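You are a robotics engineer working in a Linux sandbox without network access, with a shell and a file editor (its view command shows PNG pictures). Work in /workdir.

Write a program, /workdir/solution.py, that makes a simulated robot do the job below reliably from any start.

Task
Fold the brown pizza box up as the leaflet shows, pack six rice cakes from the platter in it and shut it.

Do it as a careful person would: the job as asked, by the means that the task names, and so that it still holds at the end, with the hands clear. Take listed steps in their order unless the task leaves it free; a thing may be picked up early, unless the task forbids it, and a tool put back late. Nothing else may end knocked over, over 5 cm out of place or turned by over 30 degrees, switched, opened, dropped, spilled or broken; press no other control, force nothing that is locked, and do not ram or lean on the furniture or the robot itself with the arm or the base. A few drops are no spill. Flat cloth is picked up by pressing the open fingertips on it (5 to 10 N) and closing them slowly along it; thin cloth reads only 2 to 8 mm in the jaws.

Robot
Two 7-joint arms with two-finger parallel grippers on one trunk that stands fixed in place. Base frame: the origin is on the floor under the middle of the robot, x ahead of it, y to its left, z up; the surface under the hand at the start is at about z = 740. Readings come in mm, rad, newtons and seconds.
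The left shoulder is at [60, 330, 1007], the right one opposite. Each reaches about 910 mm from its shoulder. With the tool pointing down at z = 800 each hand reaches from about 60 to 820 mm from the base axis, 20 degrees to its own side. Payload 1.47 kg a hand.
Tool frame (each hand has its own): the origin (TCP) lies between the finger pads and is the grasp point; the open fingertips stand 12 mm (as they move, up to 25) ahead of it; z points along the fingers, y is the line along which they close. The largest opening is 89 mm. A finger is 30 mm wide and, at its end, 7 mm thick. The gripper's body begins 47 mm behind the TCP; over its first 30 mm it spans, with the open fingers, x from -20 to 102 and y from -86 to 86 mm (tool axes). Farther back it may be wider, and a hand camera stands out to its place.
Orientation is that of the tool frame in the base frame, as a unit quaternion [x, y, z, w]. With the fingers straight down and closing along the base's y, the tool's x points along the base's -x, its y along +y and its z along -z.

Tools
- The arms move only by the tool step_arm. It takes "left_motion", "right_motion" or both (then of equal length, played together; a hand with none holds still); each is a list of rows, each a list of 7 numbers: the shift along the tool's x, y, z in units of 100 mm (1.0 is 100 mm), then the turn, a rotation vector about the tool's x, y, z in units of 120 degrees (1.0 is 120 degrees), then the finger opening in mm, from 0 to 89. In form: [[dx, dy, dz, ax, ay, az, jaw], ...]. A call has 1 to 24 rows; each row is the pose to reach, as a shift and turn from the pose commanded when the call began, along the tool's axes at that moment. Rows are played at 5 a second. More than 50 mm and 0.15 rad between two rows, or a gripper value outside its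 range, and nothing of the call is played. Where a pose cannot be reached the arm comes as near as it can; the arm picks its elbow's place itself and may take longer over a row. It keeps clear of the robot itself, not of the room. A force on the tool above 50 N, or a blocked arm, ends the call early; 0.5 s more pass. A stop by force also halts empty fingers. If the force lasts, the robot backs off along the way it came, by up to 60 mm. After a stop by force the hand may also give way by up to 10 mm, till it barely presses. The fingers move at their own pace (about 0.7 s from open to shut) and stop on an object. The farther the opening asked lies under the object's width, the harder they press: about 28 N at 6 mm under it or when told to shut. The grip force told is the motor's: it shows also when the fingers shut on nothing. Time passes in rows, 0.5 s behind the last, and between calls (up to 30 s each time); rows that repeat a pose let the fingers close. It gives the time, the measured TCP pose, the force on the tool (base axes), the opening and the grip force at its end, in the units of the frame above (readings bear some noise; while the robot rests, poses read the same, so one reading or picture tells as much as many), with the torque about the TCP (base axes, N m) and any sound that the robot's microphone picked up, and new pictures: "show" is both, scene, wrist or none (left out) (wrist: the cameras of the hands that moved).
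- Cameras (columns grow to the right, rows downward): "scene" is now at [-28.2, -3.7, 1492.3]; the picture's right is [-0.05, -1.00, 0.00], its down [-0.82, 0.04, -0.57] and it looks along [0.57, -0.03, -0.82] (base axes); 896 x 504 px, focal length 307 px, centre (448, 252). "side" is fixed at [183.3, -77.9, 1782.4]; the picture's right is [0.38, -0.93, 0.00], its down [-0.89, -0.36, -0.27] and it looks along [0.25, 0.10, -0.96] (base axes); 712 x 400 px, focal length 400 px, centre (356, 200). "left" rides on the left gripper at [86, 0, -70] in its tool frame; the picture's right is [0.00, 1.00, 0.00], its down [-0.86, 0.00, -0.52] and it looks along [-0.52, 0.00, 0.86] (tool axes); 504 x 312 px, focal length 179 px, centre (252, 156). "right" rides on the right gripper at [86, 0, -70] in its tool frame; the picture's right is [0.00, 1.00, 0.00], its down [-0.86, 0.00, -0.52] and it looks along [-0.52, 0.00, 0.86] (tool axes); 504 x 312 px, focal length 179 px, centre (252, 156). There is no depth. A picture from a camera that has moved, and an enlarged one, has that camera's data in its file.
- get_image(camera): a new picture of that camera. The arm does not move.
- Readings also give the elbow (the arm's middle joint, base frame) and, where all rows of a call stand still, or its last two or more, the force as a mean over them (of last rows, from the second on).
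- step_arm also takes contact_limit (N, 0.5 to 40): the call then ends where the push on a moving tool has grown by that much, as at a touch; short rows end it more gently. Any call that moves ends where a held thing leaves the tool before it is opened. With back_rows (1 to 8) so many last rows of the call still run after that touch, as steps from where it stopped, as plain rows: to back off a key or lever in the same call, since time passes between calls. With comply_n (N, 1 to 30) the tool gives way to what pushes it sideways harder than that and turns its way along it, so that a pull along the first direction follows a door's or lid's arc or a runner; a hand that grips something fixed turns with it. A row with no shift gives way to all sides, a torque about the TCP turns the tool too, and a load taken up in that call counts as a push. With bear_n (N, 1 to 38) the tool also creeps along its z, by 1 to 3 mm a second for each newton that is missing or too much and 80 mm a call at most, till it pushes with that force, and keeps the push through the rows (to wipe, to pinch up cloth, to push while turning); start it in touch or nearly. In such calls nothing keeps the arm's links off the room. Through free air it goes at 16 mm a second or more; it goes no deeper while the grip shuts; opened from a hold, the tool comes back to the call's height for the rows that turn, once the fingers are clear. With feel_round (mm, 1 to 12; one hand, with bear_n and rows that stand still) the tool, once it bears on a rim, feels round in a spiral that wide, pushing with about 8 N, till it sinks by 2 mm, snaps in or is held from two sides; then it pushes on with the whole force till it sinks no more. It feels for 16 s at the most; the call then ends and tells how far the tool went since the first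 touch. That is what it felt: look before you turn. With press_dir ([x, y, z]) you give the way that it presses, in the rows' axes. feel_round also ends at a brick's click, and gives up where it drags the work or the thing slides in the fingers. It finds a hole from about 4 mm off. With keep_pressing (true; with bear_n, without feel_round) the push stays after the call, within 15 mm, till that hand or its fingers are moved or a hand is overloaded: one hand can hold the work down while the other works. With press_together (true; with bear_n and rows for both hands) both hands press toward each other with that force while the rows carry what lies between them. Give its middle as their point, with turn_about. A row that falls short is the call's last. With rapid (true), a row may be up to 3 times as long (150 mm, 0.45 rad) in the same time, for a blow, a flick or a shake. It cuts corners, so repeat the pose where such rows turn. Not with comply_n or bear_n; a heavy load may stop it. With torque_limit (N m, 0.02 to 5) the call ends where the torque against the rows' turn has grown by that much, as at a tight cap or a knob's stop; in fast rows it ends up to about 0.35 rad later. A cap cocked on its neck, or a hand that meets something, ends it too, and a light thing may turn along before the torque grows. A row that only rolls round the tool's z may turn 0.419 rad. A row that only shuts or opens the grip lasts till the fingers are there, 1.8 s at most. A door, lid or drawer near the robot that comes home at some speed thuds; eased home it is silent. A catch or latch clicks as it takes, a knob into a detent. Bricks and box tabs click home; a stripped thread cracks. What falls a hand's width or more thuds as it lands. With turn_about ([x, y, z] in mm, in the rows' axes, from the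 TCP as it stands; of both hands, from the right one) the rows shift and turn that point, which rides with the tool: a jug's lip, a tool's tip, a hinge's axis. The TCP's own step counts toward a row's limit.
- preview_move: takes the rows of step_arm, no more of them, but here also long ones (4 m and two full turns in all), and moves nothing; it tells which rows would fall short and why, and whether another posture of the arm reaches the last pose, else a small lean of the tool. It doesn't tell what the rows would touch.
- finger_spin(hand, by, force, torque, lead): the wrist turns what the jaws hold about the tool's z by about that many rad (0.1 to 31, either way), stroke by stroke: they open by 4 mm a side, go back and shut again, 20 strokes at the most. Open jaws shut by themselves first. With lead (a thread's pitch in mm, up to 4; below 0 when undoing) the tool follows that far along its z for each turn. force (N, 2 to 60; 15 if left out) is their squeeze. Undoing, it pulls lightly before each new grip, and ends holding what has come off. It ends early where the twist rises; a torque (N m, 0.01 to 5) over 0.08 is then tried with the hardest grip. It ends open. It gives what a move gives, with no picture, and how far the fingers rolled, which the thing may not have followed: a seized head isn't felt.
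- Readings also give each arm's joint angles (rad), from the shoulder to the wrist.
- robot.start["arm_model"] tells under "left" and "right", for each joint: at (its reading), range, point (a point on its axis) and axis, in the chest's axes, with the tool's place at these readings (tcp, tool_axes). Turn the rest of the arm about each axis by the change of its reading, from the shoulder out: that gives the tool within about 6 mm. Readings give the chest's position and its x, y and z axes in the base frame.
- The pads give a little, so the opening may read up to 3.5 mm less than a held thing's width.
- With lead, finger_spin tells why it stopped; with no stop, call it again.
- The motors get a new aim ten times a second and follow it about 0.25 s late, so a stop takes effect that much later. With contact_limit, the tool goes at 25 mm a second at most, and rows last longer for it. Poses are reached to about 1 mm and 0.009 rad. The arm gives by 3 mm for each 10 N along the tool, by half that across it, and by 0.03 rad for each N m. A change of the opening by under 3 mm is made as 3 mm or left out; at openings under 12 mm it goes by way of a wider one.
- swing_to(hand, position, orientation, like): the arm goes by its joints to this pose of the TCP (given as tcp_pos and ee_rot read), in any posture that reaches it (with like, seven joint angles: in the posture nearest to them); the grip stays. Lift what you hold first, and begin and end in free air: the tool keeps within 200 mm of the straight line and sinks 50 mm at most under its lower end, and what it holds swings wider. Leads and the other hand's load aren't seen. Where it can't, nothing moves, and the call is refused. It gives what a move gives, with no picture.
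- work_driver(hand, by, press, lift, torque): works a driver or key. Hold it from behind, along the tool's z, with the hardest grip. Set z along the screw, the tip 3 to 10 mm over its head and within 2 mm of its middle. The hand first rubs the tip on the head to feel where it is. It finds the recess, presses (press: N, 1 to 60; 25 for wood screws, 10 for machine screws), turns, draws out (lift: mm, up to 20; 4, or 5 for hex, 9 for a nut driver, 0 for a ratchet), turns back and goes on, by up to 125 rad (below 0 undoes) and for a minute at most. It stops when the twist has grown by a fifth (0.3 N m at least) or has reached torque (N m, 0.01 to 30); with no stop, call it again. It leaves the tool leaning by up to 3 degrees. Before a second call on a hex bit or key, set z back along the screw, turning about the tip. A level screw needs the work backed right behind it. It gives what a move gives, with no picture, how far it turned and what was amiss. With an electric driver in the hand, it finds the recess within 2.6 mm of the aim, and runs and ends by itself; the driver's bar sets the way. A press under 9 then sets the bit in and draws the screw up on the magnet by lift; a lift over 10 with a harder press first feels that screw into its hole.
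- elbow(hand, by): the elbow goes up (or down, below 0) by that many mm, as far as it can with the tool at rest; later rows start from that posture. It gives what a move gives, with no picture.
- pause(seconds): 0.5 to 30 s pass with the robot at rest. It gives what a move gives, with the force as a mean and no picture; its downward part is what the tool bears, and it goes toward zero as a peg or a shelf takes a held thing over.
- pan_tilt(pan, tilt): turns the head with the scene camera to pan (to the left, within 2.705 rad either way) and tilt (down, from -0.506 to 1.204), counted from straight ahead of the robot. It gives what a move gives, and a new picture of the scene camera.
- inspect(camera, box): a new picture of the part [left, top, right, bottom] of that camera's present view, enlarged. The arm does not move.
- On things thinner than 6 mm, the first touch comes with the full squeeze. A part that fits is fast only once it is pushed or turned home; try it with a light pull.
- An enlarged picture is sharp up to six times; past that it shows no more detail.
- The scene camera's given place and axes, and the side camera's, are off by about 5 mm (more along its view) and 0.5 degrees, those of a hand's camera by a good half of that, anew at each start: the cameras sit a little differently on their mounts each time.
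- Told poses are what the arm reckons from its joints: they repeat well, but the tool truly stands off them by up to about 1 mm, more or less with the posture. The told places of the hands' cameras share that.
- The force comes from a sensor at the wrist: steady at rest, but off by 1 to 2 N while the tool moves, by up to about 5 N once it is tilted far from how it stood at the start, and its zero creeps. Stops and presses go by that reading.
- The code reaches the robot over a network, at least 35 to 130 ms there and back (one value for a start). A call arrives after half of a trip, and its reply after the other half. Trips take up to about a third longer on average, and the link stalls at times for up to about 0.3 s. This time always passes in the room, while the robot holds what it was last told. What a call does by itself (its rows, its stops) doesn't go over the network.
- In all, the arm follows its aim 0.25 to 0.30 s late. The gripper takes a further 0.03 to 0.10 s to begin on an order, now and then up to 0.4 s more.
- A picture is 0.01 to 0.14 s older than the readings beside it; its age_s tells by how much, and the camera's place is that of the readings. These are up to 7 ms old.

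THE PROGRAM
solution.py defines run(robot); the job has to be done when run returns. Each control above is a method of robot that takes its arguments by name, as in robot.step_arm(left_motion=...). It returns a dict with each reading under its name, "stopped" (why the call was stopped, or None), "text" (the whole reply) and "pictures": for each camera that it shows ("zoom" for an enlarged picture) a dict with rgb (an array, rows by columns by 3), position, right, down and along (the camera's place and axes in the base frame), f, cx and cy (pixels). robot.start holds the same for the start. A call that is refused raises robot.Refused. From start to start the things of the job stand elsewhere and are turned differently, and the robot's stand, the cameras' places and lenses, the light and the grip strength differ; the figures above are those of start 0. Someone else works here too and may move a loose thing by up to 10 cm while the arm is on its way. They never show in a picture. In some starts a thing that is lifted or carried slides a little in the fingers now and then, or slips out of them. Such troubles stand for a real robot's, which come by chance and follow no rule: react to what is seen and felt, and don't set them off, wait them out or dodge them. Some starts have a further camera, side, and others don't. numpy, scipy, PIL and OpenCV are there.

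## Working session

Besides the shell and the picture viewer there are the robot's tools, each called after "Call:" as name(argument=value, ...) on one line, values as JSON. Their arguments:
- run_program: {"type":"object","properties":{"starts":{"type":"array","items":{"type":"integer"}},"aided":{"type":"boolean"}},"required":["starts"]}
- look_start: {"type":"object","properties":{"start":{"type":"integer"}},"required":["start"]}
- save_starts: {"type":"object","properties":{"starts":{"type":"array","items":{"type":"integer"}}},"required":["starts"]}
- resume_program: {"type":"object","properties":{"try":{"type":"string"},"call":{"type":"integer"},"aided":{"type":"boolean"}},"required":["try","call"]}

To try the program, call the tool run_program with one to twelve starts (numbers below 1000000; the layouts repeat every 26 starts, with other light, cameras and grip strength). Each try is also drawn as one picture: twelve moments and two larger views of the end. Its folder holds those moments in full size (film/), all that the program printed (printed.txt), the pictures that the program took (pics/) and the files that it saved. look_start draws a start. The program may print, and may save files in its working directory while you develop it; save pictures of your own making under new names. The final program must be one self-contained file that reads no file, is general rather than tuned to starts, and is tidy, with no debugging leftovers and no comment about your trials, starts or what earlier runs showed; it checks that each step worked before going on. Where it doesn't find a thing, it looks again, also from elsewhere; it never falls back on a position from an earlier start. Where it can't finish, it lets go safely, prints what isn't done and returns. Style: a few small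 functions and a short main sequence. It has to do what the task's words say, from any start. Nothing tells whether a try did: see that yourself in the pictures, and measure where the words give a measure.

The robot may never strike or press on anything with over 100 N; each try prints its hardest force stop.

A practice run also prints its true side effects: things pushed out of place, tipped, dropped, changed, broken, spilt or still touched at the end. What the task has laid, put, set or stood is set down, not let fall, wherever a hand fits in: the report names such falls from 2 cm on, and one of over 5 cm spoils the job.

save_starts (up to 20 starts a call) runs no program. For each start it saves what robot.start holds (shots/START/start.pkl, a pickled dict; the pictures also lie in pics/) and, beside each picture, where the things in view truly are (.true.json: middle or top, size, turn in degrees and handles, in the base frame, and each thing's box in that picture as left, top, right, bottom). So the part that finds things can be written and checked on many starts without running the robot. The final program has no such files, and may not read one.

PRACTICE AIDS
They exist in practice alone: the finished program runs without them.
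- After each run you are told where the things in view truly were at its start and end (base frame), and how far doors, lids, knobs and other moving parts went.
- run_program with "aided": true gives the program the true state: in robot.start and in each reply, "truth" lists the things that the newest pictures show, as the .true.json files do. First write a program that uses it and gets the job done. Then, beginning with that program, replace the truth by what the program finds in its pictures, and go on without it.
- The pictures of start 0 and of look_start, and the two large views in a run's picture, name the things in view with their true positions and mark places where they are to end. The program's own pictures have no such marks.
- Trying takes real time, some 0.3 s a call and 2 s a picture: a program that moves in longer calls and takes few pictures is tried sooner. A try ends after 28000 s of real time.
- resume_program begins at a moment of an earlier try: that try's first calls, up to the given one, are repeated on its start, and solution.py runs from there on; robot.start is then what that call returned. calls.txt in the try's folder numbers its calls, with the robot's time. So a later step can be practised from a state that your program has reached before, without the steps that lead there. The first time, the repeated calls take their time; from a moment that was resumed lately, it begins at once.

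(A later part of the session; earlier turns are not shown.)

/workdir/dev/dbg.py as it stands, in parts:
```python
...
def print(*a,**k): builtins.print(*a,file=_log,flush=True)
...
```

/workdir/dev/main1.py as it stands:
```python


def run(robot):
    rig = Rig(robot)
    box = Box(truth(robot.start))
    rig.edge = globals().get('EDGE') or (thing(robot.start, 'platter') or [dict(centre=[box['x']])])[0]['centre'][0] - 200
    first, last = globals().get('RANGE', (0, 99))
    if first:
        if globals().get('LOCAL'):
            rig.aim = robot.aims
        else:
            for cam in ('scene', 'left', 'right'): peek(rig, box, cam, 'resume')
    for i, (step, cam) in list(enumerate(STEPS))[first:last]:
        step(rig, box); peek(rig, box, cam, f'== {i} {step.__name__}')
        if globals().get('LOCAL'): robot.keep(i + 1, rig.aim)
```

Call:
run_program(starts=[0,16,17,1,3,4,2,7], aided=true)

```text
start 0: the program crashed; ended at 8 s after 5 calls; force stops 0; side effects: none; picture: runs/020_start0/film.png
truly, at the start (base frame, mm): brown pizza box middle [463.0, 117.0, 741.0], turned 0.0 degrees; rice cake middle [500.0, -242.0, 758.0], turned -94.0 degrees; brown pizza box inside top [463.0, 118.0, 743.0], turned 0.0 degrees; rice cake middle [500.0, -168.0, 758.0], turned -94.0 degrees; rice cake middle [575.0, -168.0, 758.0], turned -89.0 degrees; rice cake middle [425.0, -242.0, 758.0], turned -87.0 degrees; rice cake middle [575.0, -242.0, 758.0], turned -89.0 degrees; rice cake middle [425.0, -168.0, 758.0], turned -87.0 degrees; brown pizza box left side middle [352.0, 117.0, 741.0], turned to 0.0 degrees (shut 90.0, open 0.0); platter middle [500.0, -205.0, 746.0], turned -90.0 degrees; brown pizza box left front ear middle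 [352.0, -1.0, 741.0], turned to -0.0 degrees (shut 90.0, open 0.0); brown pizza box front wall middle [463.0, 0.0, 741.0], turned to -0.0 degrees (shut 90.0, open 0.0); brown pizza box wall top middle [463.0, -29.0, 741.0], turned to -0.0 degrees (shut 90.0, open 0.0); brown pizza box inner wall middle [463.0, -56.0, 741.0], turned to 0.0 degrees (shut 90.0, open 0.0); brown pizza box left back ear middle [352.0, 233.0, 741.0], turned to 0.0 degrees (shut 90.0, open 0.0); brown pizza box back wall middle [463.0, 233.0, 741.0], turned to -0.0 degrees (shut 90.0, open 0.0)
truly, at the end (base frame, mm): brown pizza box middle [463.0, 117.0, 741.0], turned 0.0 degrees; rice cake middle [500.0, -242.0, 758.0], turned -94.0 degrees; brown pizza box inside top [463.0, 118.0, 743.0], turned 0.0 degrees; rice cake middle [500.0, -168.0, 758.0], turned -94.0 degrees; rice cake middle [575.0, -168.0, 758.0], turned -89.0 degrees; rice cake middle [425.0, -242.0, 758.0], turned -87.0 degrees; rice cake middle [575.0, -242.0, 758.0], turned -89.0 degrees; rice cake middle [425.0, -168.0, 758.0], turned -87.0 degrees; brown pizza box front wall middle [463.0, 0.0, 741.0], turned to -0.0 degrees (shut 90.0, open 0.0); brown pizza box wall top middle [463.0, -29.0, 741.0], turned to -0.0 degrees (shut 90.0, open 0.0); brown pizza box lid middle [463.0, 345.0, 741.0], turned to 0.0 degrees (shut 90.0, open 0.0); brown pizza box inner wall middle [463.0, -56.0, 741.0], turned to 0.0 degrees (shut 90.0, open 0.0); brown pizza box back wall middle [463.0, 233.0, 741.0], turned to -0.0 degrees (shut 90.0, open 0.0); brown pizza box right front ear middle [575.0, -1.0, 741.0], turned to -0.0 degrees (shut 90.0, open 0.0); brown pizza box left front ear middle [352.0, -1.0, 741.0], turned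 to -0.0 degrees (shut 90.0, open 0.0); brown pizza box left lid wing middle [362.0, 348.0, 741.0], turned to 0.0 degrees (shut 90.0, open 0.0)
truly, parts that move: brown pizza box left side turns from 90 (shut) to 0 (open) degrees: 0 at the start, 0 to 0 on the way, 0 at the end; brown pizza box left front ear turns from 90 (shut) to 0 (open) degrees: -0 at the start, -0 to -0 on the way, -0 at the end; brown pizza box front wall turns from 90 (shut) to 0 (open) degrees: -0 at the start, -0 to -0 on the way, -0 at the end; brown pizza box wall top turns from 90 (shut) to 0 (open) degrees: -0 at the start, -0 to -0 on the way, -0 at the end; brown pizza box inner wall turns from 90 (shut) to 0 (open) degrees: 0 at the start, 0 to 0 on the way, 0 at the end; brown pizza box left back ear turns from 90 (shut) to 0 (open) degrees: 0 at the start, 0 to 0 on the way, 0 at the end; brown pizza box back wall turns from 90 (shut) to 0 (open) degrees: -0 at the start, -0 to -0 on the way, -0 at the end; brown pizza box lid turns from 90 (shut) to 0 (open) degrees: 0 at the start, 0 to 0 on the way, 0 at the end
Traceback (most recent call last):
  File "solution.py", line 550, in run
    step(rig, box); peek(rig, box, cam, f'== {i} {step.__name__}')
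                    ~~~~^^^^^^^^^^^^^^^^^^^^^^^^^^^^^^^^^^^^^^^^^^
  File "solution.py", line 192, in peek
    with open('looks.jsonl','a') as f: f.write(json.dumps(dict(tag=tag,t=r['time_s'],shots=shots,prior=box,seen=d,edge=rig.edge,readings={k:v for k,v in r.items() if k.startswith(('left_','right_'))}),default=float)+'\n')
                                                                         ~^^^^^^^^^^
KeyError: 'time_s'

start 16: the program crashed; ended at 7 s after 5 calls; force stops 0; side effects: none; picture: runs/020_start16/film.png
truly, at the start (base frame, mm): brown pizza box middle [500.0, 16.0, 741.0], turned 0.0 degrees; rice cake middle [575.0, -268.0, 758.0], turned -89.0 degrees; brown pizza box inside top [500.0, 18.0, 743.0], turned 0.0 degrees; rice cake middle [425.0, -342.0, 758.0], turned -87.0 degrees; rice cake middle [575.0, -342.0, 758.0], turned -89.0 degrees; rice cake middle [500.0, -268.0, 758.0], turned -94.0 degrees; rice cake middle [425.0, -268.0, 758.0], turned -87.0 degrees; rice cake middle [500.0, -342.0, 758.0], turned -94.0 degrees; brown pizza box left side middle [388.0, 16.0, 741.0], turned to 0.0 degrees (shut 90.0, open 0.0); brown pizza box front wall middle [500.0, -100.0, 741.0], turned to -0.0 degrees (shut 90.0, open 0.0); brown pizza box left front ear middle [388.0, -101.0, 741.0], turned to -0.0 degrees (shut 90.0, open 0.0); brown pizza box wall top middle [500.0, -129.0, 741.0], turned to -0.0 degrees (shut 90.0, open 0.0); brown pizza box back wall middle [500.0, 133.0, 741.0], turned to -0.0 degrees (shut 90.0, open 0.0); platter middle [500.0, -305.0, 746.0], turned -90.0 degrees; brown pizza box right side middle [612.0, 16.0, 741.0], turned to 0.0 degrees (shut 90.0, open 0.0); brown pizza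 box left back ear middle [389.0, 133.0, 741.0], turned to 0.0 degrees (shut 90.0, open 0.0)
truly, at the end (base frame, mm): brown pizza box middle [500.0, 16.0, 741.0], turned 0.0 degrees; rice cake middle [575.0, -268.0, 758.0], turned -89.0 degrees; brown pizza box inside top [500.0, 18.0, 743.0], turned 0.0 degrees; rice cake middle [425.0, -342.0, 758.0], turned -87.0 degrees; rice cake middle [575.0, -342.0, 758.0], turned -89.0 degrees; rice cake middle [500.0, -268.0, 758.0], turned -94.0 degrees; rice cake middle [425.0, -268.0, 758.0], turned -87.0 degrees; rice cake middle [500.0, -342.0, 758.0], turned -94.0 degrees; brown pizza box front wall middle [500.0, -100.0, 741.0], turned to -0.0 degrees (shut 90.0, open 0.0); brown pizza box wall top middle [500.0, -129.0, 741.0], turned to -0.0 degrees (shut 90.0, open 0.0); brown pizza box lid middle [500.0, 245.0, 741.0], turned to 0.0 degrees (shut 90.0, open 0.0); brown pizza box inner wall middle [500.0, -157.0, 741.0], turned to 0.0 degrees (shut 90.0, open 0.0); brown pizza box back wall middle [500.0, 133.0, 741.0], turned to -0.0 degrees (shut 90.0, open 0.0); brown pizza box left front ear middle [388.0, -101.0, 741.0], turned to -0.0 degrees (shut 90.0, open 0.0); brown pizza box right front ear middle [612.0, -101.0, 741.0], turned to -0.0 degrees (shut 90.0, open 0.0); brown pizza box right lid wing middle [602.0, 248.0, 741.0], turned to 0.0 degrees (shut 90.0, open 0.0)
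truly, parts that move: brown pizza box left side turns from 90 (shut) to 0 (open) degrees: 0 at the start, 0 to 0 on the way, 0 at the end; brown pizza box front wall turns from 90 (shut) to 0 (open) degrees: -0 at the start, -0 to -0 on the way, -0 at the end; brown pizza box left front ear turns from 90 (shut) to 0 (open) degrees: -0 at the start, -0 to -0 on the way, -0 at the end; brown pizza box wall top turns from 90 (shut) to 0 (open) degrees: -0 at the start, -0 to -0 on the way, -0 at the end; brown pizza box back wall turns from 90 (shut) to 0 (open) degrees: -0 at the start, -0 to -0 on the way, -0 at the end; brown pizza box right side turns from 90 (shut) to 0 (open) degrees: 0 at the start, 0 to 0 on the way, 0 at the end; brown pizza box left back ear turns from 90 (shut) to 0 (open) degrees: 0 at the start, 0 to 0 on the way, 0 at the end; brown pizza box lid turns from 90 (shut) to 0 (open) degrees: 0 at the start, 0 to 0 on the way, 0 at the end
Traceback (most recent call last):
  File "solution.py", line 550, in run
    step(rig, box); peek(rig, box, cam, f'== {i} {step.__name__}')
                    ~~~~^^^^^^^^^^^^^^^^^^^^^^^^^^^^^^^^^^^^^^^^^^
  File "solution.py", line 192, in peek
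    with open('looks.jsonl','a') as f: f.write(json.dumps(dict(tag=tag,t=r['time_s'],shots=shots,prior=box,seen=d,edge=rig.edge,readings={k:v for k,v in r.items() if k.startswith(('left_','right_'))}),default=float)+'\n')
                                                                         ~^^^^^^^^^^
KeyError: 'time_s'

start 17: the program crashed; ended at 7 s after 5 calls; force stops 0; side effects: none; picture: runs/020_start17/film.png
truly, at the start (base frame, mm): brown pizza box middle [550.0, 66.0, 741.0], turned 0.0 degrees; rice cake middle [475.0, -292.0, 758.0], turned -87.0 degrees; brown pizza box inside top [550.0, 68.0, 743.0], turned 0.0 degrees; rice cake middle [625.0, -292.0, 758.0], turned -89.0 degrees; rice cake middle [550.0, -218.0, 758.0], turned -94.0 degrees; rice cake middle [625.0, -218.0, 758.0], turned -89.0 degrees; rice cake middle [550.0, -292.0, 758.0], turned -94.0 degrees; rice cake middle [475.0, -218.0, 758.0], turned -87.0 degrees; brown pizza box left side middle [438.0, 66.0, 741.0], turned to 0.0 degrees (shut 90.0, open 0.0); brown pizza box left back ear middle [439.0, 183.0, 741.0], turned to 0.0 degrees (shut 90.0, open 0.0); platter middle [550.0, -255.0, 746.0], turned -90.0 degrees; brown pizza box left front ear middle [438.0, -51.0, 741.0], turned to -0.0 degrees (shut 90.0, open 0.0); brown pizza box back wall middle [550.0, 183.0, 741.0], turned to -0.0 degrees (shut 90.0, open 0.0); brown pizza box front wall middle [550.0, -50.0, 741.0], turned to -0.0 degrees (shut 90.0, open 0.0); brown pizza box wall top middle [550.0, -79.0, 741.0], turned to -0.0 degrees (shut 90.0, open 0.0); brown pizza box inner wall middle [550.0, -107.0, 741.0], turned to 0.0 degrees (shut 90.0, open 0.0)
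truly, at the end (base frame, mm): brown pizza box middle [550.0, 66.0, 741.0], turned 0.0 degrees; rice cake middle [475.0, -292.0, 758.0], turned -87.0 degrees; brown pizza box inside top [550.0, 68.0, 743.0], turned 0.0 degrees; rice cake middle [625.0, -292.0, 758.0], turned -89.0 degrees; rice cake middle [550.0, -218.0, 758.0], turned -94.0 degrees; rice cake middle [625.0, -218.0, 758.0], turned -89.0 degrees; rice cake middle [550.0, -292.0, 758.0], turned -94.0 degrees; rice cake middle [475.0, -218.0, 758.0], turned -87.0 degrees; brown pizza box front wall middle [550.0, -50.0, 741.0], turned to -0.0 degrees (shut 90.0, open 0.0); brown pizza box wall top middle [550.0, -79.0, 741.0], turned to -0.0 degrees (shut 90.0, open 0.0); brown pizza box lid middle [550.0, 295.0, 741.0], turned to 0.0 degrees (shut 90.0, open 0.0); brown pizza box inner wall middle [550.0, -107.0, 741.0], turned to 0.0 degrees (shut 90.0, open 0.0); brown pizza box back wall middle [550.0, 183.0, 741.0], turned to -0.0 degrees (shut 90.0, open 0.0); brown pizza box left front ear middle [438.0, -51.0, 741.0], turned to -0.0 degrees (shut 90.0, open 0.0); brown pizza box right front ear middle [662.0, -51.0, 741.0], turned to -0.0 degrees (shut 90.0, open 0.0); brown pizza box right lid wing middle [652.0, 298.0, 741.0], turned to 0.0 degrees (shut 90.0, open 0.0)
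truly, parts that move: brown pizza box left side turns from 90 (shut) to 0 (open) degrees: 0 at the start, 0 to 0 on the way, 0 at the end; brown pizza box left back ear turns from 90 (shut) to 0 (open) degrees: 0 at the start, 0 to 0 on the way, 0 at the end; brown pizza box left front ear turns from 90 (shut) to 0 (open) degrees: -0 at the start, -0 to -0 on the way, -0 at the end; brown pizza box back wall turns from 90 (shut) to 0 (open) degrees: -0 at the start, -0 to -0 on the way, -0 at the end; brown pizza box front wall turns from 90 (shut) to 0 (open) degrees: -0 at the start, -0 to -0 on the way, -0 at the end; brown pizza box wall top turns from 90 (shut) to 0 (open) degrees: -0 at the start, -0 to -0 on the way, -0 at the end; brown pizza box inner wall turns from 90 (shut) to 0 (open) degrees: 0 at the start, 0 to 0 on the way, 0 at the end; brown pizza box lid turns from 90 (shut) to 0 (open) degrees: 0 at the start, 0 to 0 on the way, 0 at the end
Traceback (most recent call last):
  File "solution.py", line 550, in run
    step(rig, box); peek(rig, box, cam, f'== {i} {step.__name__}')
                    ~~~~^^^^^^^^^^^^^^^^^^^^^^^^^^^^^^^^^^^^^^^^^^
  File "solution.py", line 192, in peek
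    with open('looks.jsonl','a') as f: f.write(json.dumps(dict(tag=tag,t=r['time_s'],shots=shots,prior=box,seen=d,edge=rig.edge,readings={k:v for k,v in r.items() if k.startswith(('left_','right_'))}),default=float)+'\n')
                                                                         ~^^^^^^^^^^
KeyError: 'time_s'

start 1: the program crashed; ended at 7 s after 5 calls; force stops 0; side effects: none; picture: runs/020_start1/film.png
truly, at the start (base frame, mm): brown pizza box middle [600.0, 116.0, 741.0], turned 0.0 degrees; rice cake middle [600.0, -168.0, 758.0], turned -94.0 degrees; brown pizza box inside top [600.0, 118.0, 743.0], turned 0.0 degrees; rice cake middle [525.0, -168.0, 758.0], turned -87.0 degrees; rice cake middle [675.0, -168.0, 758.0], turned -89.0 degrees; rice cake middle [675.0, -242.0, 758.0], turned -89.0 degrees; rice cake middle [525.0, -242.0, 758.0], turned -87.0 degrees; rice cake middle [600.0, -242.0, 758.0], turned -94.0 degrees; brown pizza box left side middle [488.0, 116.0, 741.0], turned to 0.0 degrees (shut 90.0, open 0.0); brown pizza box left front ear middle [488.0, -1.0, 741.0], turned to -0.0 degrees (shut 90.0, open 0.0); brown pizza box left back ear middle [489.0, 233.0, 741.0], turned to 0.0 degrees (shut 90.0, open 0.0); brown pizza box front wall middle [600.0, 0.0, 741.0], turned to -0.0 degrees (shut 90.0, open 0.0); brown pizza box back wall middle [600.0, 233.0, 741.0], turned to -0.0 degrees (shut 90.0, open 0.0); brown pizza box wall top middle [600.0, -29.0, 741.0], turned to -0.0 degrees (shut 90.0, open 0.0); brown pizza box inner wall middle [600.0, -57.0, 741.0], turned to 0.0 degrees (shut 90.0, open 0.0); brown pizza box left lid wing middle [498.0, 348.0, 741.0], turned to 0.0 degrees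 (shut 90.0, open 0.0)
truly, at the end (base frame, mm): brown pizza box middle [600.0, 116.0, 741.0], turned 0.0 degrees; rice cake middle [600.0, -168.0, 758.0], turned -94.0 degrees; brown pizza box inside top [600.0, 118.0, 743.0], turned 0.0 degrees; rice cake middle [525.0, -168.0, 758.0], turned -87.0 degrees; rice cake middle [675.0, -168.0, 758.0], turned -89.0 degrees; rice cake middle [675.0, -242.0, 758.0], turned -89.0 degrees; rice cake middle [525.0, -242.0, 758.0], turned -87.0 degrees; rice cake middle [600.0, -242.0, 758.0], turned -94.0 degrees; brown pizza box front wall middle [600.0, 0.0, 741.0], turned to -0.0 degrees (shut 90.0, open 0.0); brown pizza box wall top middle [600.0, -29.0, 741.0], turned to -0.0 degrees (shut 90.0, open 0.0); brown pizza box lid middle [600.0, 345.0, 741.0], turned to 0.0 degrees (shut 90.0, open 0.0); brown pizza box inner wall middle [600.0, -57.0, 741.0], turned to 0.0 degrees (shut 90.0, open 0.0); brown pizza box back wall middle [600.0, 233.0, 741.0], turned to -0.0 degrees (shut 90.0, open 0.0); brown pizza box right front ear middle [712.0, -1.0, 741.0], turned to -0.0 degrees (shut 90.0, open 0.0); brown pizza box left front ear middle [488.0, -1.0, 741.0], turned to -0.0 degrees (shut 90.0, open 0.0); brown pizza box right lid wing middle [702.0, 348.0, 741.0], turned to 0.0 degrees (shut 90.0, open 0.0)
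truly, parts that move: brown pizza box left side turns from 90 (shut) to 0 (open) degrees: 0 at the start, 0 to 0 on the way, 0 at the end; brown pizza box left front ear turns from 90 (shut) to 0 (open) degrees: -0 at the start, -0 to -0 on the way, -0 at the end; brown pizza box left back ear turns from 90 (shut) to 0 (open) degrees: 0 at the start, 0 to 0 on the way, 0 at the end; brown pizza box front wall turns from 90 (shut) to 0 (open) degrees: -0 at the start, -0 to -0 on the way, -0 at the end; brown pizza box back wall turns from 90 (shut) to 0 (open) degrees: -0 at the start, -0 to -0 on the way, -0 at the end; brown pizza box wall top turns from 90 (shut) to 0 (open) degrees: -0 at the start, -0 to -0 on the way, -0 at the end; brown pizza box inner wall turns from 90 (shut) to 0 (open) degrees: 0 at the start, 0 to 0 on the way, 0 at the end; brown pizza box left lid wing turns from 90 (shut) to 0 (open) degrees: 0 at the start, 0 to 0 on the way, 0 at the end
Traceback (most recent call last):
  File "solution.py", line 550, in run
    step(rig, box); peek(rig, box, cam, f'== {i} {step.__name__}')
                    ~~~~^^^^^^^^^^^^^^^^^^^^^^^^^^^^^^^^^^^^^^^^^^
  File "solution.py", line 192, in peek
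    with open('looks.jsonl','a') as f: f.write(json.dumps(dict(tag=tag,t=r['time_s'],shots=shots,prior=box,seen=d,edge=rig.edge,readings={k:v for k,v in r.items() if k.startswith(('left_','right_'))}),default=float)+'\n')
                                                                         ~^^^^^^^^^^
KeyError: 'time_s'

start 3: the program crashed; ended at 7 s after 5 calls; force stops 0; side effects: none; picture: runs/020_start3/film.png
truly, at the start (base frame, mm): brown pizza box middle [600.0, 116.0, 741.0], turned 0.0 degrees; rice cake middle [675.0, -168.0, 758.0], turned -89.0 degrees; brown pizza box inside top [600.0, 118.0, 743.0], turned 0.0 degrees; rice cake middle [525.0, -242.0, 758.0], turned -87.0 degrees; rice cake middle [525.0, -168.0, 758.0], turned -87.0 degrees; rice cake middle [600.0, -242.0, 758.0], turned -94.0 degrees; rice cake middle [600.0, -168.0, 758.0], turned -94.0 degrees; rice cake middle [675.0, -242.0, 758.0], turned -89.0 degrees; brown pizza box left side middle [488.0, 116.0, 741.0], turned to 0.0 degrees (shut 90.0, open 0.0); brown pizza box left back ear middle [489.0, 233.0, 741.0], turned to 0.0 degrees (shut 90.0, open 0.0); brown pizza box left front ear middle [488.0, -1.0, 741.0], turned to -0.0 degrees (shut 90.0, open 0.0); brown pizza box back wall middle [600.0, 233.0, 741.0], turned to -0.0 degrees (shut 90.0, open 0.0); brown pizza box front wall middle [600.0, 0.0, 741.0], turned to -0.0 degrees (shut 90.0, open 0.0); brown pizza box left lid wing middle [498.0, 348.0, 741.0], turned to 0.0 degrees (shut 90.0, open 0.0); brown pizza box wall top middle [600.0, -29.0, 741.0], turned to -0.0 degrees (shut 90.0, open 0.0); brown pizza box inner wall middle [600.0, -57.0, 741.0], turned to 0.0 degrees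 (shut 90.0, open 0.0)
truly, at the end (base frame, mm): brown pizza box middle [600.0, 116.0, 741.0], turned 0.0 degrees; rice cake middle [675.0, -168.0, 758.0], turned -89.0 degrees; brown pizza box inside top [600.0, 118.0, 743.0], turned 0.0 degrees; rice cake middle [525.0, -242.0, 758.0], turned -87.0 degrees; rice cake middle [525.0, -168.0, 758.0], turned -87.0 degrees; rice cake middle [600.0, -242.0, 758.0], turned -94.0 degrees; rice cake middle [600.0, -168.0, 758.0], turned -94.0 degrees; rice cake middle [675.0, -242.0, 758.0], turned -89.0 degrees; brown pizza box front wall middle [600.0, 0.0, 741.0], turned to -0.0 degrees (shut 90.0, open 0.0); brown pizza box wall top middle [600.0, -29.0, 741.0], turned to -0.0 degrees (shut 90.0, open 0.0); brown pizza box lid middle [600.0, 345.0, 741.0], turned to 0.0 degrees (shut 90.0, open 0.0); brown pizza box inner wall middle [600.0, -57.0, 741.0], turned to 0.0 degrees (shut 90.0, open 0.0); brown pizza box back wall middle [600.0, 233.0, 741.0], turned to -0.0 degrees (shut 90.0, open 0.0); brown pizza box right front ear middle [712.0, -1.0, 741.0], turned to -0.0 degrees (shut 90.0, open 0.0); brown pizza box left front ear middle [488.0, -1.0, 741.0], turned to -0.0 degrees (shut 90.0, open 0.0); brown pizza box right lid wing middle [702.0, 348.0, 741.0], turned to 0.0 degrees (shut 90.0, open 0.0)
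truly, parts that move: brown pizza box left side turns from 90 (shut) to 0 (open) degrees: 0 at the start, 0 to 0 on the way, 0 at the end; brown pizza box left back ear turns from 90 (shut) to 0 (open) degrees: 0 at the start, 0 to 0 on the way, 0 at the end; brown pizza box left front ear turns from 90 (shut) to 0 (open) degrees: -0 at the start, -0 to -0 on the way, -0 at the end; brown pizza box back wall turns from 90 (shut) to 0 (open) degrees: -0 at the start, -0 to -0 on the way, -0 at the end; brown pizza box front wall turns from 90 (shut) to 0 (open) degrees: -0 at the start, -0 to -0 on the way, -0 at the end; brown pizza box left lid wing turns from 90 (shut) to 0 (open) degrees: 0 at the start, 0 to 0 on the way, 0 at the end; brown pizza box wall top turns from 90 (shut) to 0 (open) degrees: -0 at the start, -0 to -0 on the way, -0 at the end; brown pizza box inner wall turns from 90 (shut) to 0 (open) degrees: 0 at the start, 0 to 0 on the way, 0 at the end
Traceback (most recent call last):
  File "solution.py", line 550, in run
    step(rig, box); peek(rig, box, cam, f'== {i} {step.__name__}')
                    ~~~~^^^^^^^^^^^^^^^^^^^^^^^^^^^^^^^^^^^^^^^^^^
  File "solution.py", line 192, in peek
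    with open('looks.jsonl','a') as f: f.write(json.dumps(dict(tag=tag,t=r['time_s'],shots=shots,prior=box,seen=d,edge=rig.edge,readings={k:v for k,v in r.items() if k.startswith(('left_','right_'))}),default=float)+'\n')
                                                                         ~^^^^^^^^^^
KeyError: 'time_s'

start 4: the program crashed; ended at 7 s after 5 calls; force stops 0; side effects: none; picture: runs/020_start4/film.png
truly, at the start (base frame, mm): brown pizza box middle [600.0, 116.0, 741.0], turned 0.0 degrees; rice cake middle [675.0, -242.0, 758.0], turned -89.0 degrees; brown pizza box inside top [600.0, 118.0, 743.0], turned 0.0 degrees; rice cake middle [600.0, -168.0, 758.0], turned -94.0 degrees; rice cake middle [525.0, -242.0, 758.0], turned -87.0 degrees; rice cake middle [675.0, -168.0, 758.0], turned -89.0 degrees; rice cake middle [525.0, -168.0, 758.0], turned -87.0 degrees; rice cake middle [600.0, -242.0, 758.0], turned -94.0 degrees; brown pizza box left side middle [488.0, 116.0, 741.0], turned to 0.0 degrees (shut 90.0, open 0.0); brown pizza box left back ear middle [489.0, 233.0, 741.0], turned to 0.0 degrees (shut 90.0, open 0.0); brown pizza box back wall middle [600.0, 233.0, 741.0], turned to -0.0 degrees (shut 90.0, open 0.0); brown pizza box left front ear middle [488.0, -1.0, 741.0], turned to -0.0 degrees (shut 90.0, open 0.0); brown pizza box left lid wing middle [498.0, 348.0, 741.0], turned to 0.0 degrees (shut 90.0, open 0.0); brown pizza box front wall middle [600.0, 0.0, 741.0], turned to -0.0 degrees (shut 90.0, open 0.0); brown pizza box lid middle [600.0, 345.0, 741.0], turned to 0.0 degrees (shut 90.0, open 0.0); brown pizza box wall top middle [600.0, -29.0, 741.0], turned to -0.0 degrees (shut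 90.0, open 0.0)
truly, at the end (base frame, mm): brown pizza box middle [600.0, 116.0, 741.0], turned 0.0 degrees; rice cake middle [675.0, -242.0, 758.0], turned -89.0 degrees; brown pizza box inside top [600.0, 118.0, 743.0], turned 0.0 degrees; rice cake middle [600.0, -168.0, 758.0], turned -94.0 degrees; rice cake middle [525.0, -242.0, 758.0], turned -87.0 degrees; rice cake middle [675.0, -168.0, 758.0], turned -89.0 degrees; rice cake middle [525.0, -168.0, 758.0], turned -87.0 degrees; rice cake middle [600.0, -242.0, 758.0], turned -94.0 degrees; brown pizza box front wall middle [600.0, 0.0, 741.0], turned to -0.0 degrees (shut 90.0, open 0.0); brown pizza box wall top middle [600.0, -29.0, 741.0], turned to -0.0 degrees (shut 90.0, open 0.0); brown pizza box lid middle [600.0, 345.0, 741.0], turned to 0.0 degrees (shut 90.0, open 0.0); brown pizza box inner wall middle [600.0, -57.0, 741.0], turned to 0.0 degrees (shut 90.0, open 0.0); brown pizza box back wall middle [600.0, 233.0, 741.0], turned to -0.0 degrees (shut 90.0, open 0.0); brown pizza box left front ear middle [488.0, -1.0, 741.0], turned to -0.0 degrees (shut 90.0, open 0.0); brown pizza box right front ear middle [712.0, -1.0, 741.0], turned to -0.0 degrees (shut 90.0, open 0.0); brown pizza box left lid wing middle [498.0, 348.0, 741.0], turned to 0.0 degrees (shut 90.0, open 0.0)
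truly, parts that move: brown pizza box left side turns from 90 (shut) to 0 (open) degrees: 0 at the start, 0 to 0 on the way, 0 at the end; brown pizza box left back ear turns from 90 (shut) to 0 (open) degrees: 0 at the start, 0 to 0 on the way, 0 at the end; brown pizza box back wall turns from 90 (shut) to 0 (open) degrees: -0 at the start, -0 to -0 on the way, -0 at the end; brown pizza box left front ear turns from 90 (shut) to 0 (open) degrees: -0 at the start, -0 to -0 on the way, -0 at the end; brown pizza box left lid wing turns from 90 (shut) to 0 (open) degrees: 0 at the start, 0 to 0 on the way, 0 at the end; brown pizza box front wall turns from 90 (shut) to 0 (open) degrees: -0 at the start, -0 to -0 on the way, -0 at the end; brown pizza box lid turns from 90 (shut) to 0 (open) degrees: 0 at the start, 0 to 0 on the way, 0 at the end; brown pizza box wall top turns from 90 (shut) to 0 (open) degrees: -0 at the start, -0 to -0 on the way, -0 at the end
Traceback (most recent call last):
  File "solution.py", line 550, in run
    step(rig, box); peek(rig, box, cam, f'== {i} {step.__name__}')
                    ~~~~^^^^^^^^^^^^^^^^^^^^^^^^^^^^^^^^^^^^^^^^^^
  File "solution.py", line 192, in peek
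    with open('looks.jsonl','a') as f: f.write(json.dumps(dict(tag=tag,t=r['time_s'],shots=shots,prior=box,seen=d,edge=rig.edge,readings={k:v for k,v in r.items() if k.startswith(('left_','right_'))}),default=float)+'\n')
                                                                         ~^^^^^^^^^^
KeyError: 'time_s'

start 2: the program crashed; ended at 7 s after 5 calls; force stops 0; side effects: none; picture: runs/020_start2/film.png
truly, at the start (base frame, mm): brown pizza box middle [650.0, 116.0, 741.0], turned 0.0 degrees; rice cake middle [650.0, -168.0, 758.0], turned -94.0 degrees; brown pizza box inside top [650.0, 118.0, 743.0], turned 0.0 degrees; rice cake middle [725.0, -168.0, 758.0], turned -89.0 degrees; rice cake middle [575.0, -168.0, 758.0], turned -87.0 degrees; rice cake middle [575.0, -242.0, 758.0], turned -87.0 degrees; rice cake middle [650.0, -242.0, 758.0], turned -94.0 degrees; rice cake middle [725.0, -242.0, 758.0], turned -89.0 degrees; brown pizza box left side middle [538.0, 116.0, 741.0], turned to 0.0 degrees (shut 90.0, open 0.0); brown pizza box left back ear middle [539.0, 233.0, 741.0], turned to 0.0 degrees (shut 90.0, open 0.0); platter middle [650.0, -205.0, 746.0], turned -90.0 degrees; brown pizza box left front ear middle [538.0, -1.0, 741.0], turned to -0.0 degrees (shut 90.0, open 0.0); steel cup middle [430.0, -620.0, 779.0], turned 0.0 degrees; brown pizza box left lid wing middle [548.0, 348.0, 741.0], turned to 0.0 degrees (shut 90.0, open 0.0); brown pizza box back wall middle [650.0, 233.0, 741.0], turned to -0.0 degrees (shut 90.0, open 0.0); brown pizza box front wall middle [650.0, 0.0, 741.0], turned to -0.0 degrees (shut 90.0, open 0.0)
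truly, at the end (base frame, mm): brown pizza box middle [650.0, 116.0, 741.0], turned 0.0 degrees; rice cake middle [650.0, -168.0, 758.0], turned -94.0 degrees; brown pizza box inside top [650.0, 118.0, 743.0], turned 0.0 degrees; rice cake middle [725.0, -168.0, 758.0], turned -89.0 degrees; rice cake middle [575.0, -168.0, 758.0], turned -87.0 degrees; rice cake middle [575.0, -242.0, 758.0], turned -87.0 degrees; rice cake middle [650.0, -242.0, 758.0], turned -94.0 degrees; rice cake middle [725.0, -242.0, 758.0], turned -89.0 degrees; brown pizza box front wall middle [650.0, 0.0, 741.0], turned to -0.0 degrees (shut 90.0, open 0.0); brown pizza box wall top middle [650.0, -29.0, 741.0], turned to -0.0 degrees (shut 90.0, open 0.0); brown pizza box left front ear middle [538.0, -1.0, 741.0], turned to -0.0 degrees (shut 90.0, open 0.0); brown pizza box lid middle [650.0, 345.0, 741.0], turned to 0.0 degrees (shut 90.0, open 0.0); brown pizza box inner wall middle [650.0, -57.0, 741.0], turned to 0.0 degrees (shut 90.0, open 0.0); brown pizza box left lid wing middle [548.0, 348.0, 741.0], turned to 0.0 degrees (shut 90.0, open 0.0); brown pizza box back wall middle [650.0, 233.0, 741.0], turned to -0.0 degrees (shut 90.0, open 0.0); brown pizza box left back ear middle [539.0, 233.0, 741.0], turned to 0.0 degrees (shut 90.0, open 0.0)
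truly, parts that move: brown pizza box left side turns from 90 (shut) to 0 (open) degrees: 0 at the start, 0 to 0 on the way, 0 at the end; brown pizza box left back ear turns from 90 (shut) to 0 (open) degrees: 0 at the start, 0 to 0 on the way, 0 at the end; brown pizza box left front ear turns from 90 (shut) to 0 (open) degrees: -0 at the start, -0 to -0 on the way, -0 at the end; brown pizza box left lid wing turns from 90 (shut) to 0 (open) degrees: 0 at the start, 0 to 0 on the way, 0 at the end; brown pizza box back wall turns from 90 (shut) to 0 (open) degrees: -0 at the start, -0 to -0 on the way, -0 at the end; brown pizza box front wall turns from 90 (shut) to 0 (open) degrees: -0 at the start, -0 to -0 on the way, -0 at the end; brown pizza box lid turns from 90 (shut) to 0 (open) degrees: 0 at the start, 0 to 0 on the way, 0 at the end; brown pizza box right lid wing turns from 90 (shut) to 0 (open) degrees: 0 at the start, 0 to 0 on the way, 0 at the end
Traceback (most recent call last):
  File "solution.py", line 550, in run
    step(rig, box); peek(rig, box, cam, f'== {i} {step.__name__}')
                    ~~~~^^^^^^^^^^^^^^^^^^^^^^^^^^^^^^^^^^^^^^^^^^
  File "solution.py", line 192, in peek
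    with open('looks.jsonl','a') as f: f.write(json.dumps(dict(tag=tag,t=r['time_s'],shots=shots,prior=box,seen=d,edge=rig.edge,readings={k:v for k,v in r.items() if k.startswith(('left_','right_'))}),default=float)+'\n')
                                                                         ~^^^^^^^^^^
KeyError: 'time_s'

start 7: the program crashed; ended at 8 s after 5 calls; force stops 0; side effects: none; picture: runs/020_start7/film.png
truly, at the start (base frame, mm): brown pizza box middle [500.0, 116.0, 741.0], turned 0.0 degrees; rice cake middle [425.0, -168.0, 758.0], turned -87.0 degrees; brown pizza box inside top [500.0, 118.0, 743.0], turned 0.0 degrees; rice cake middle [575.0, -168.0, 758.0], turned -89.0 degrees; rice cake middle [500.0, -168.0, 758.0], turned -94.0 degrees; rice cake middle [575.0, -242.0, 758.0], turned -89.0 degrees; rice cake middle [425.0, -242.0, 758.0], turned -87.0 degrees; rice cake middle [500.0, -242.0, 758.0], turned -94.0 degrees; brown pizza box front wall middle [500.0, 0.0, 741.0], turned to -0.0 degrees (shut 90.0, open 0.0); brown pizza box left side middle [388.0, 116.0, 741.0], turned to 0.0 degrees (shut 90.0, open 0.0); brown pizza box left front ear middle [388.0, -1.0, 741.0], turned to -0.0 degrees (shut 90.0, open 0.0); brown pizza box wall top middle [500.0, -29.0, 741.0], turned to -0.0 degrees (shut 90.0, open 0.0); brown pizza box inner wall middle [500.0, -57.0, 741.0], turned to 0.0 degrees (shut 90.0, open 0.0); brown pizza box right side middle [612.0, 116.0, 741.0], turned to 0.0 degrees (shut 90.0, open 0.0); brown pizza box right front ear middle [612.0, -1.0, 741.0], turned to -0.0 degrees (shut 90.0, open 0.0); brown pizza box back wall middle [500.0, 233.0, 741.0], turned to -0.0 degrees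 (shut 90.0, open 0.0)
truly, at the end (base frame, mm): brown pizza box middle [500.0, 116.0, 741.0], turned 0.0 degrees; rice cake middle [425.0, -168.0, 758.0], turned -87.0 degrees; brown pizza box inside top [500.0, 118.0, 743.0], turned 0.0 degrees; rice cake middle [575.0, -168.0, 758.0], turned -89.0 degrees; rice cake middle [500.0, -168.0, 758.0], turned -94.0 degrees; rice cake middle [575.0, -242.0, 758.0], turned -89.0 degrees; rice cake middle [425.0, -242.0, 758.0], turned -87.0 degrees; rice cake middle [500.0, -242.0, 758.0], turned -94.0 degrees; brown pizza box front wall middle [500.0, 0.0, 741.0], turned to -0.0 degrees (shut 90.0, open 0.0); brown pizza box wall top middle [500.0, -29.0, 741.0], turned to -0.0 degrees (shut 90.0, open 0.0); brown pizza box lid middle [500.0, 345.0, 741.0], turned to 0.0 degrees (shut 90.0, open 0.0); brown pizza box inner wall middle [500.0, -57.0, 741.0], turned to 0.0 degrees (shut 90.0, open 0.0); brown pizza box back wall middle [500.0, 233.0, 741.0], turned to -0.0 degrees (shut 90.0, open 0.0); brown pizza box left front ear middle [388.0, -1.0, 741.0], turned to -0.0 degrees (shut 90.0, open 0.0); brown pizza box right front ear middle [612.0, -1.0, 741.0], turned to -0.0 degrees (shut 90.0, open 0.0); brown pizza box right lid wing middle [602.0, 348.0, 741.0], turned to 0.0 degrees (shut 90.0, open 0.0)
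truly, parts that move: brown pizza box front wall turns from 90 (shut) to 0 (open) degrees: -0 at the start, -0 to -0 on the way, -0 at the end; brown pizza box left side turns from 90 (shut) to 0 (open) degrees: 0 at the start, 0 to 0 on the way, 0 at the end; brown pizza box left front ear turns from 90 (shut) to 0 (open) degrees: -0 at the start, -0 to -0 on the way, -0 at the end; brown pizza box wall top turns from 90 (shut) to 0 (open) degrees: -0 at the start, -0 to -0 on the way, -0 at the end; brown pizza box inner wall turns from 90 (shut) to 0 (open) degrees: 0 at the start, 0 to 0 on the way, 0 at the end; brown pizza box right side turns from 90 (shut) to 0 (open) degrees: 0 at the start, 0 to 0 on the way, 0 at the end; brown pizza box right front ear turns from 90 (shut) to 0 (open) degrees: -0 at the start, -0 to -0 on the way, -0 at the end; brown pizza box back wall turns from 90 (shut) to 0 (open) degrees: -0 at the start, -0 to -0 on the way, -0 at the end
Traceback (most recent call last):
  File "solution.py", line 550, in run
    step(rig, box); peek(rig, box, cam, f'== {i} {step.__name__}')
                    ~~~~^^^^^^^^^^^^^^^^^^^^^^^^^^^^^^^^^^^^^^^^^^
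  File "solution.py", line 192, in peek
    with open('looks.jsonl','a') as f: f.write(json.dumps(dict(tag=tag,t=r['time_s'],shots=shots,prior=box,seen=d,edge=rig.edge,readings={k:v for k,v in r.items() if k.startswith(('left_','right_'))}),default=float)+'\n')
                                                                         ~^^^^^^^^^^
KeyError: 'time_s'
```

```bash
cd /workdir && python3 - <<'E'
s=open('dev/dbg.py').read()
s=s.replace("t=r['time_s'],shots","t=rig.last['time_s'],shots").replace("for k,v in r.items() if k.startswith","for k,v in rig.last.items() if k.startswith")
open('dev/dbg.py','w').write(s)
s=open('dev/main1.py').read()
s=s.replace("def run(robot):","def run(robot):\n    if globals().get('LOCAL'): return run_(robot)\n    try: run_(robot)\n    except Exception:\n        import traceback; print(traceback.format_exc()[-900:])\n\n\ndef run_(robot):")
open('dev/main1.py','w').write(s)
E
(cat dev/lib1.py dev/dbg.py dev/a2.py dev/main1.py; echo "RANGE=(0,1)") > solution.py; cat pr.sh
```

```text
#!/bin/bash
d=${1:--}; if [ "$d" = "-" ]; then d=$(ls -d /workdir/runs/* | tail -1); else d=$(ls -d /workdir/runs/$d*|head -1); fi
grep -v "joints allow" $d/log.txt | cut -c1-${2:-260}
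```

Call:
run_program(starts=[1], aided=true)

```text
start 1: the program ran to its end; ended at 7 s after 5 calls; force stops 0; side effects: none; picture: runs/021_start1/film.png
truly, at the start (base frame, mm): brown pizza box middle [600.0, 116.0, 741.0], turned 0.0 degrees; rice cake middle [600.0, -168.0, 758.0], turned -94.0 degrees; brown pizza box inside top [600.0, 118.0, 743.0], turned 0.0 degrees; rice cake middle [525.0, -168.0, 758.0], turned -87.0 degrees; rice cake middle [675.0, -168.0, 758.0], turned -89.0 degrees; rice cake middle [675.0, -242.0, 758.0], turned -89.0 degrees; rice cake middle [525.0, -242.0, 758.0], turned -87.0 degrees; rice cake middle [600.0, -242.0, 758.0], turned -94.0 degrees; brown pizza box left side middle [488.0, 116.0, 741.0], turned to 0.0 degrees (shut 90.0, open 0.0); brown pizza box left front ear middle [488.0, -1.0, 741.0], turned to -0.0 degrees (shut 90.0, open 0.0); brown pizza box left back ear middle [489.0, 233.0, 741.0], turned to 0.0 degrees (shut 90.0, open 0.0); brown pizza box front wall middle [600.0, 0.0, 741.0], turned to -0.0 degrees (shut 90.0, open 0.0); brown pizza box back wall middle [600.0, 233.0, 741.0], turned to -0.0 degrees (shut 90.0, open 0.0); brown pizza box wall top middle [600.0, -29.0, 741.0], turned to -0.0 degrees (shut 90.0, open 0.0); brown pizza box inner wall middle [600.0, -57.0, 741.0], turned to 0.0 degrees (shut 90.0, open 0.0); brown pizza box left lid wing middle [498.0, 348.0, 741.0], turned to 0.0 degrees (shut 90.0, open 0.0)
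truly, at the end (base frame, mm): brown pizza box middle [600.0, 116.0, 741.0], turned 0.0 degrees; rice cake middle [600.0, -168.0, 758.0], turned -94.0 degrees; brown pizza box inside top [600.0, 118.0, 743.0], turned 0.0 degrees; rice cake middle [525.0, -168.0, 758.0], turned -87.0 degrees; rice cake middle [675.0, -168.0, 758.0], turned -89.0 degrees; rice cake middle [675.0, -242.0, 758.0], turned -89.0 degrees; rice cake middle [525.0, -242.0, 758.0], turned -87.0 degrees; rice cake middle [600.0, -242.0, 758.0], turned -94.0 degrees; brown pizza box front wall middle [600.0, 0.0, 741.0], turned to -0.0 degrees (shut 90.0, open 0.0); brown pizza box wall top middle [600.0, -29.0, 741.0], turned to -0.0 degrees (shut 90.0, open 0.0); brown pizza box lid middle [600.0, 345.0, 741.0], turned to 0.0 degrees (shut 90.0, open 0.0); brown pizza box inner wall middle [600.0, -57.0, 741.0], turned to 0.0 degrees (shut 90.0, open 0.0); brown pizza box back wall middle [600.0, 233.0, 741.0], turned to -0.0 degrees (shut 90.0, open 0.0); brown pizza box right front ear middle [712.0, -1.0, 741.0], turned to -0.0 degrees (shut 90.0, open 0.0); brown pizza box left front ear middle [488.0, -1.0, 741.0], turned to -0.0 degrees (shut 90.0, open 0.0); brown pizza box right lid wing middle [702.0, 348.0, 741.0], turned to 0.0 degrees (shut 90.0, open 0.0)
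truly, parts that move: brown pizza box left side turns from 90 (shut) to 0 (open) degrees: 0 at the start, 0 to 0 on the way, 0 at the end; brown pizza box left front ear turns from 90 (shut) to 0 (open) degrees: -0 at the start, -0 to -0 on the way, -0 at the end; brown pizza box left back ear turns from 90 (shut) to 0 (open) degrees: 0 at the start, 0 to 0 on the way, 0 at the end; brown pizza box front wall turns from 90 (shut) to 0 (open) degrees: -0 at the start, -0 to -0 on the way, -0 at the end; brown pizza box back wall turns from 90 (shut) to 0 (open) degrees: -0 at the start, -0 to -0 on the way, -0 at the end; brown pizza box wall top turns from 90 (shut) to 0 (open) degrees: -0 at the start, -0 to -0 on the way, -0 at the end; brown pizza box inner wall turns from 90 (shut) to 0 (open) degrees: 0 at the start, 0 to 0 on the way, 0 at the end; brown pizza box left lid wing turns from 90 (shut) to 0 (open) degrees: 0 at the start, 0 to 0 on the way, 0 at the end
```

```bash
cd /workdir && ./pr.sh && cat dev/lib1.py dev/dbg.py dev/a2.py dev/main1.py > solution.py
```

```text
   == 0 survey t=6.9: x=600 y=116 yaw=0.0
```

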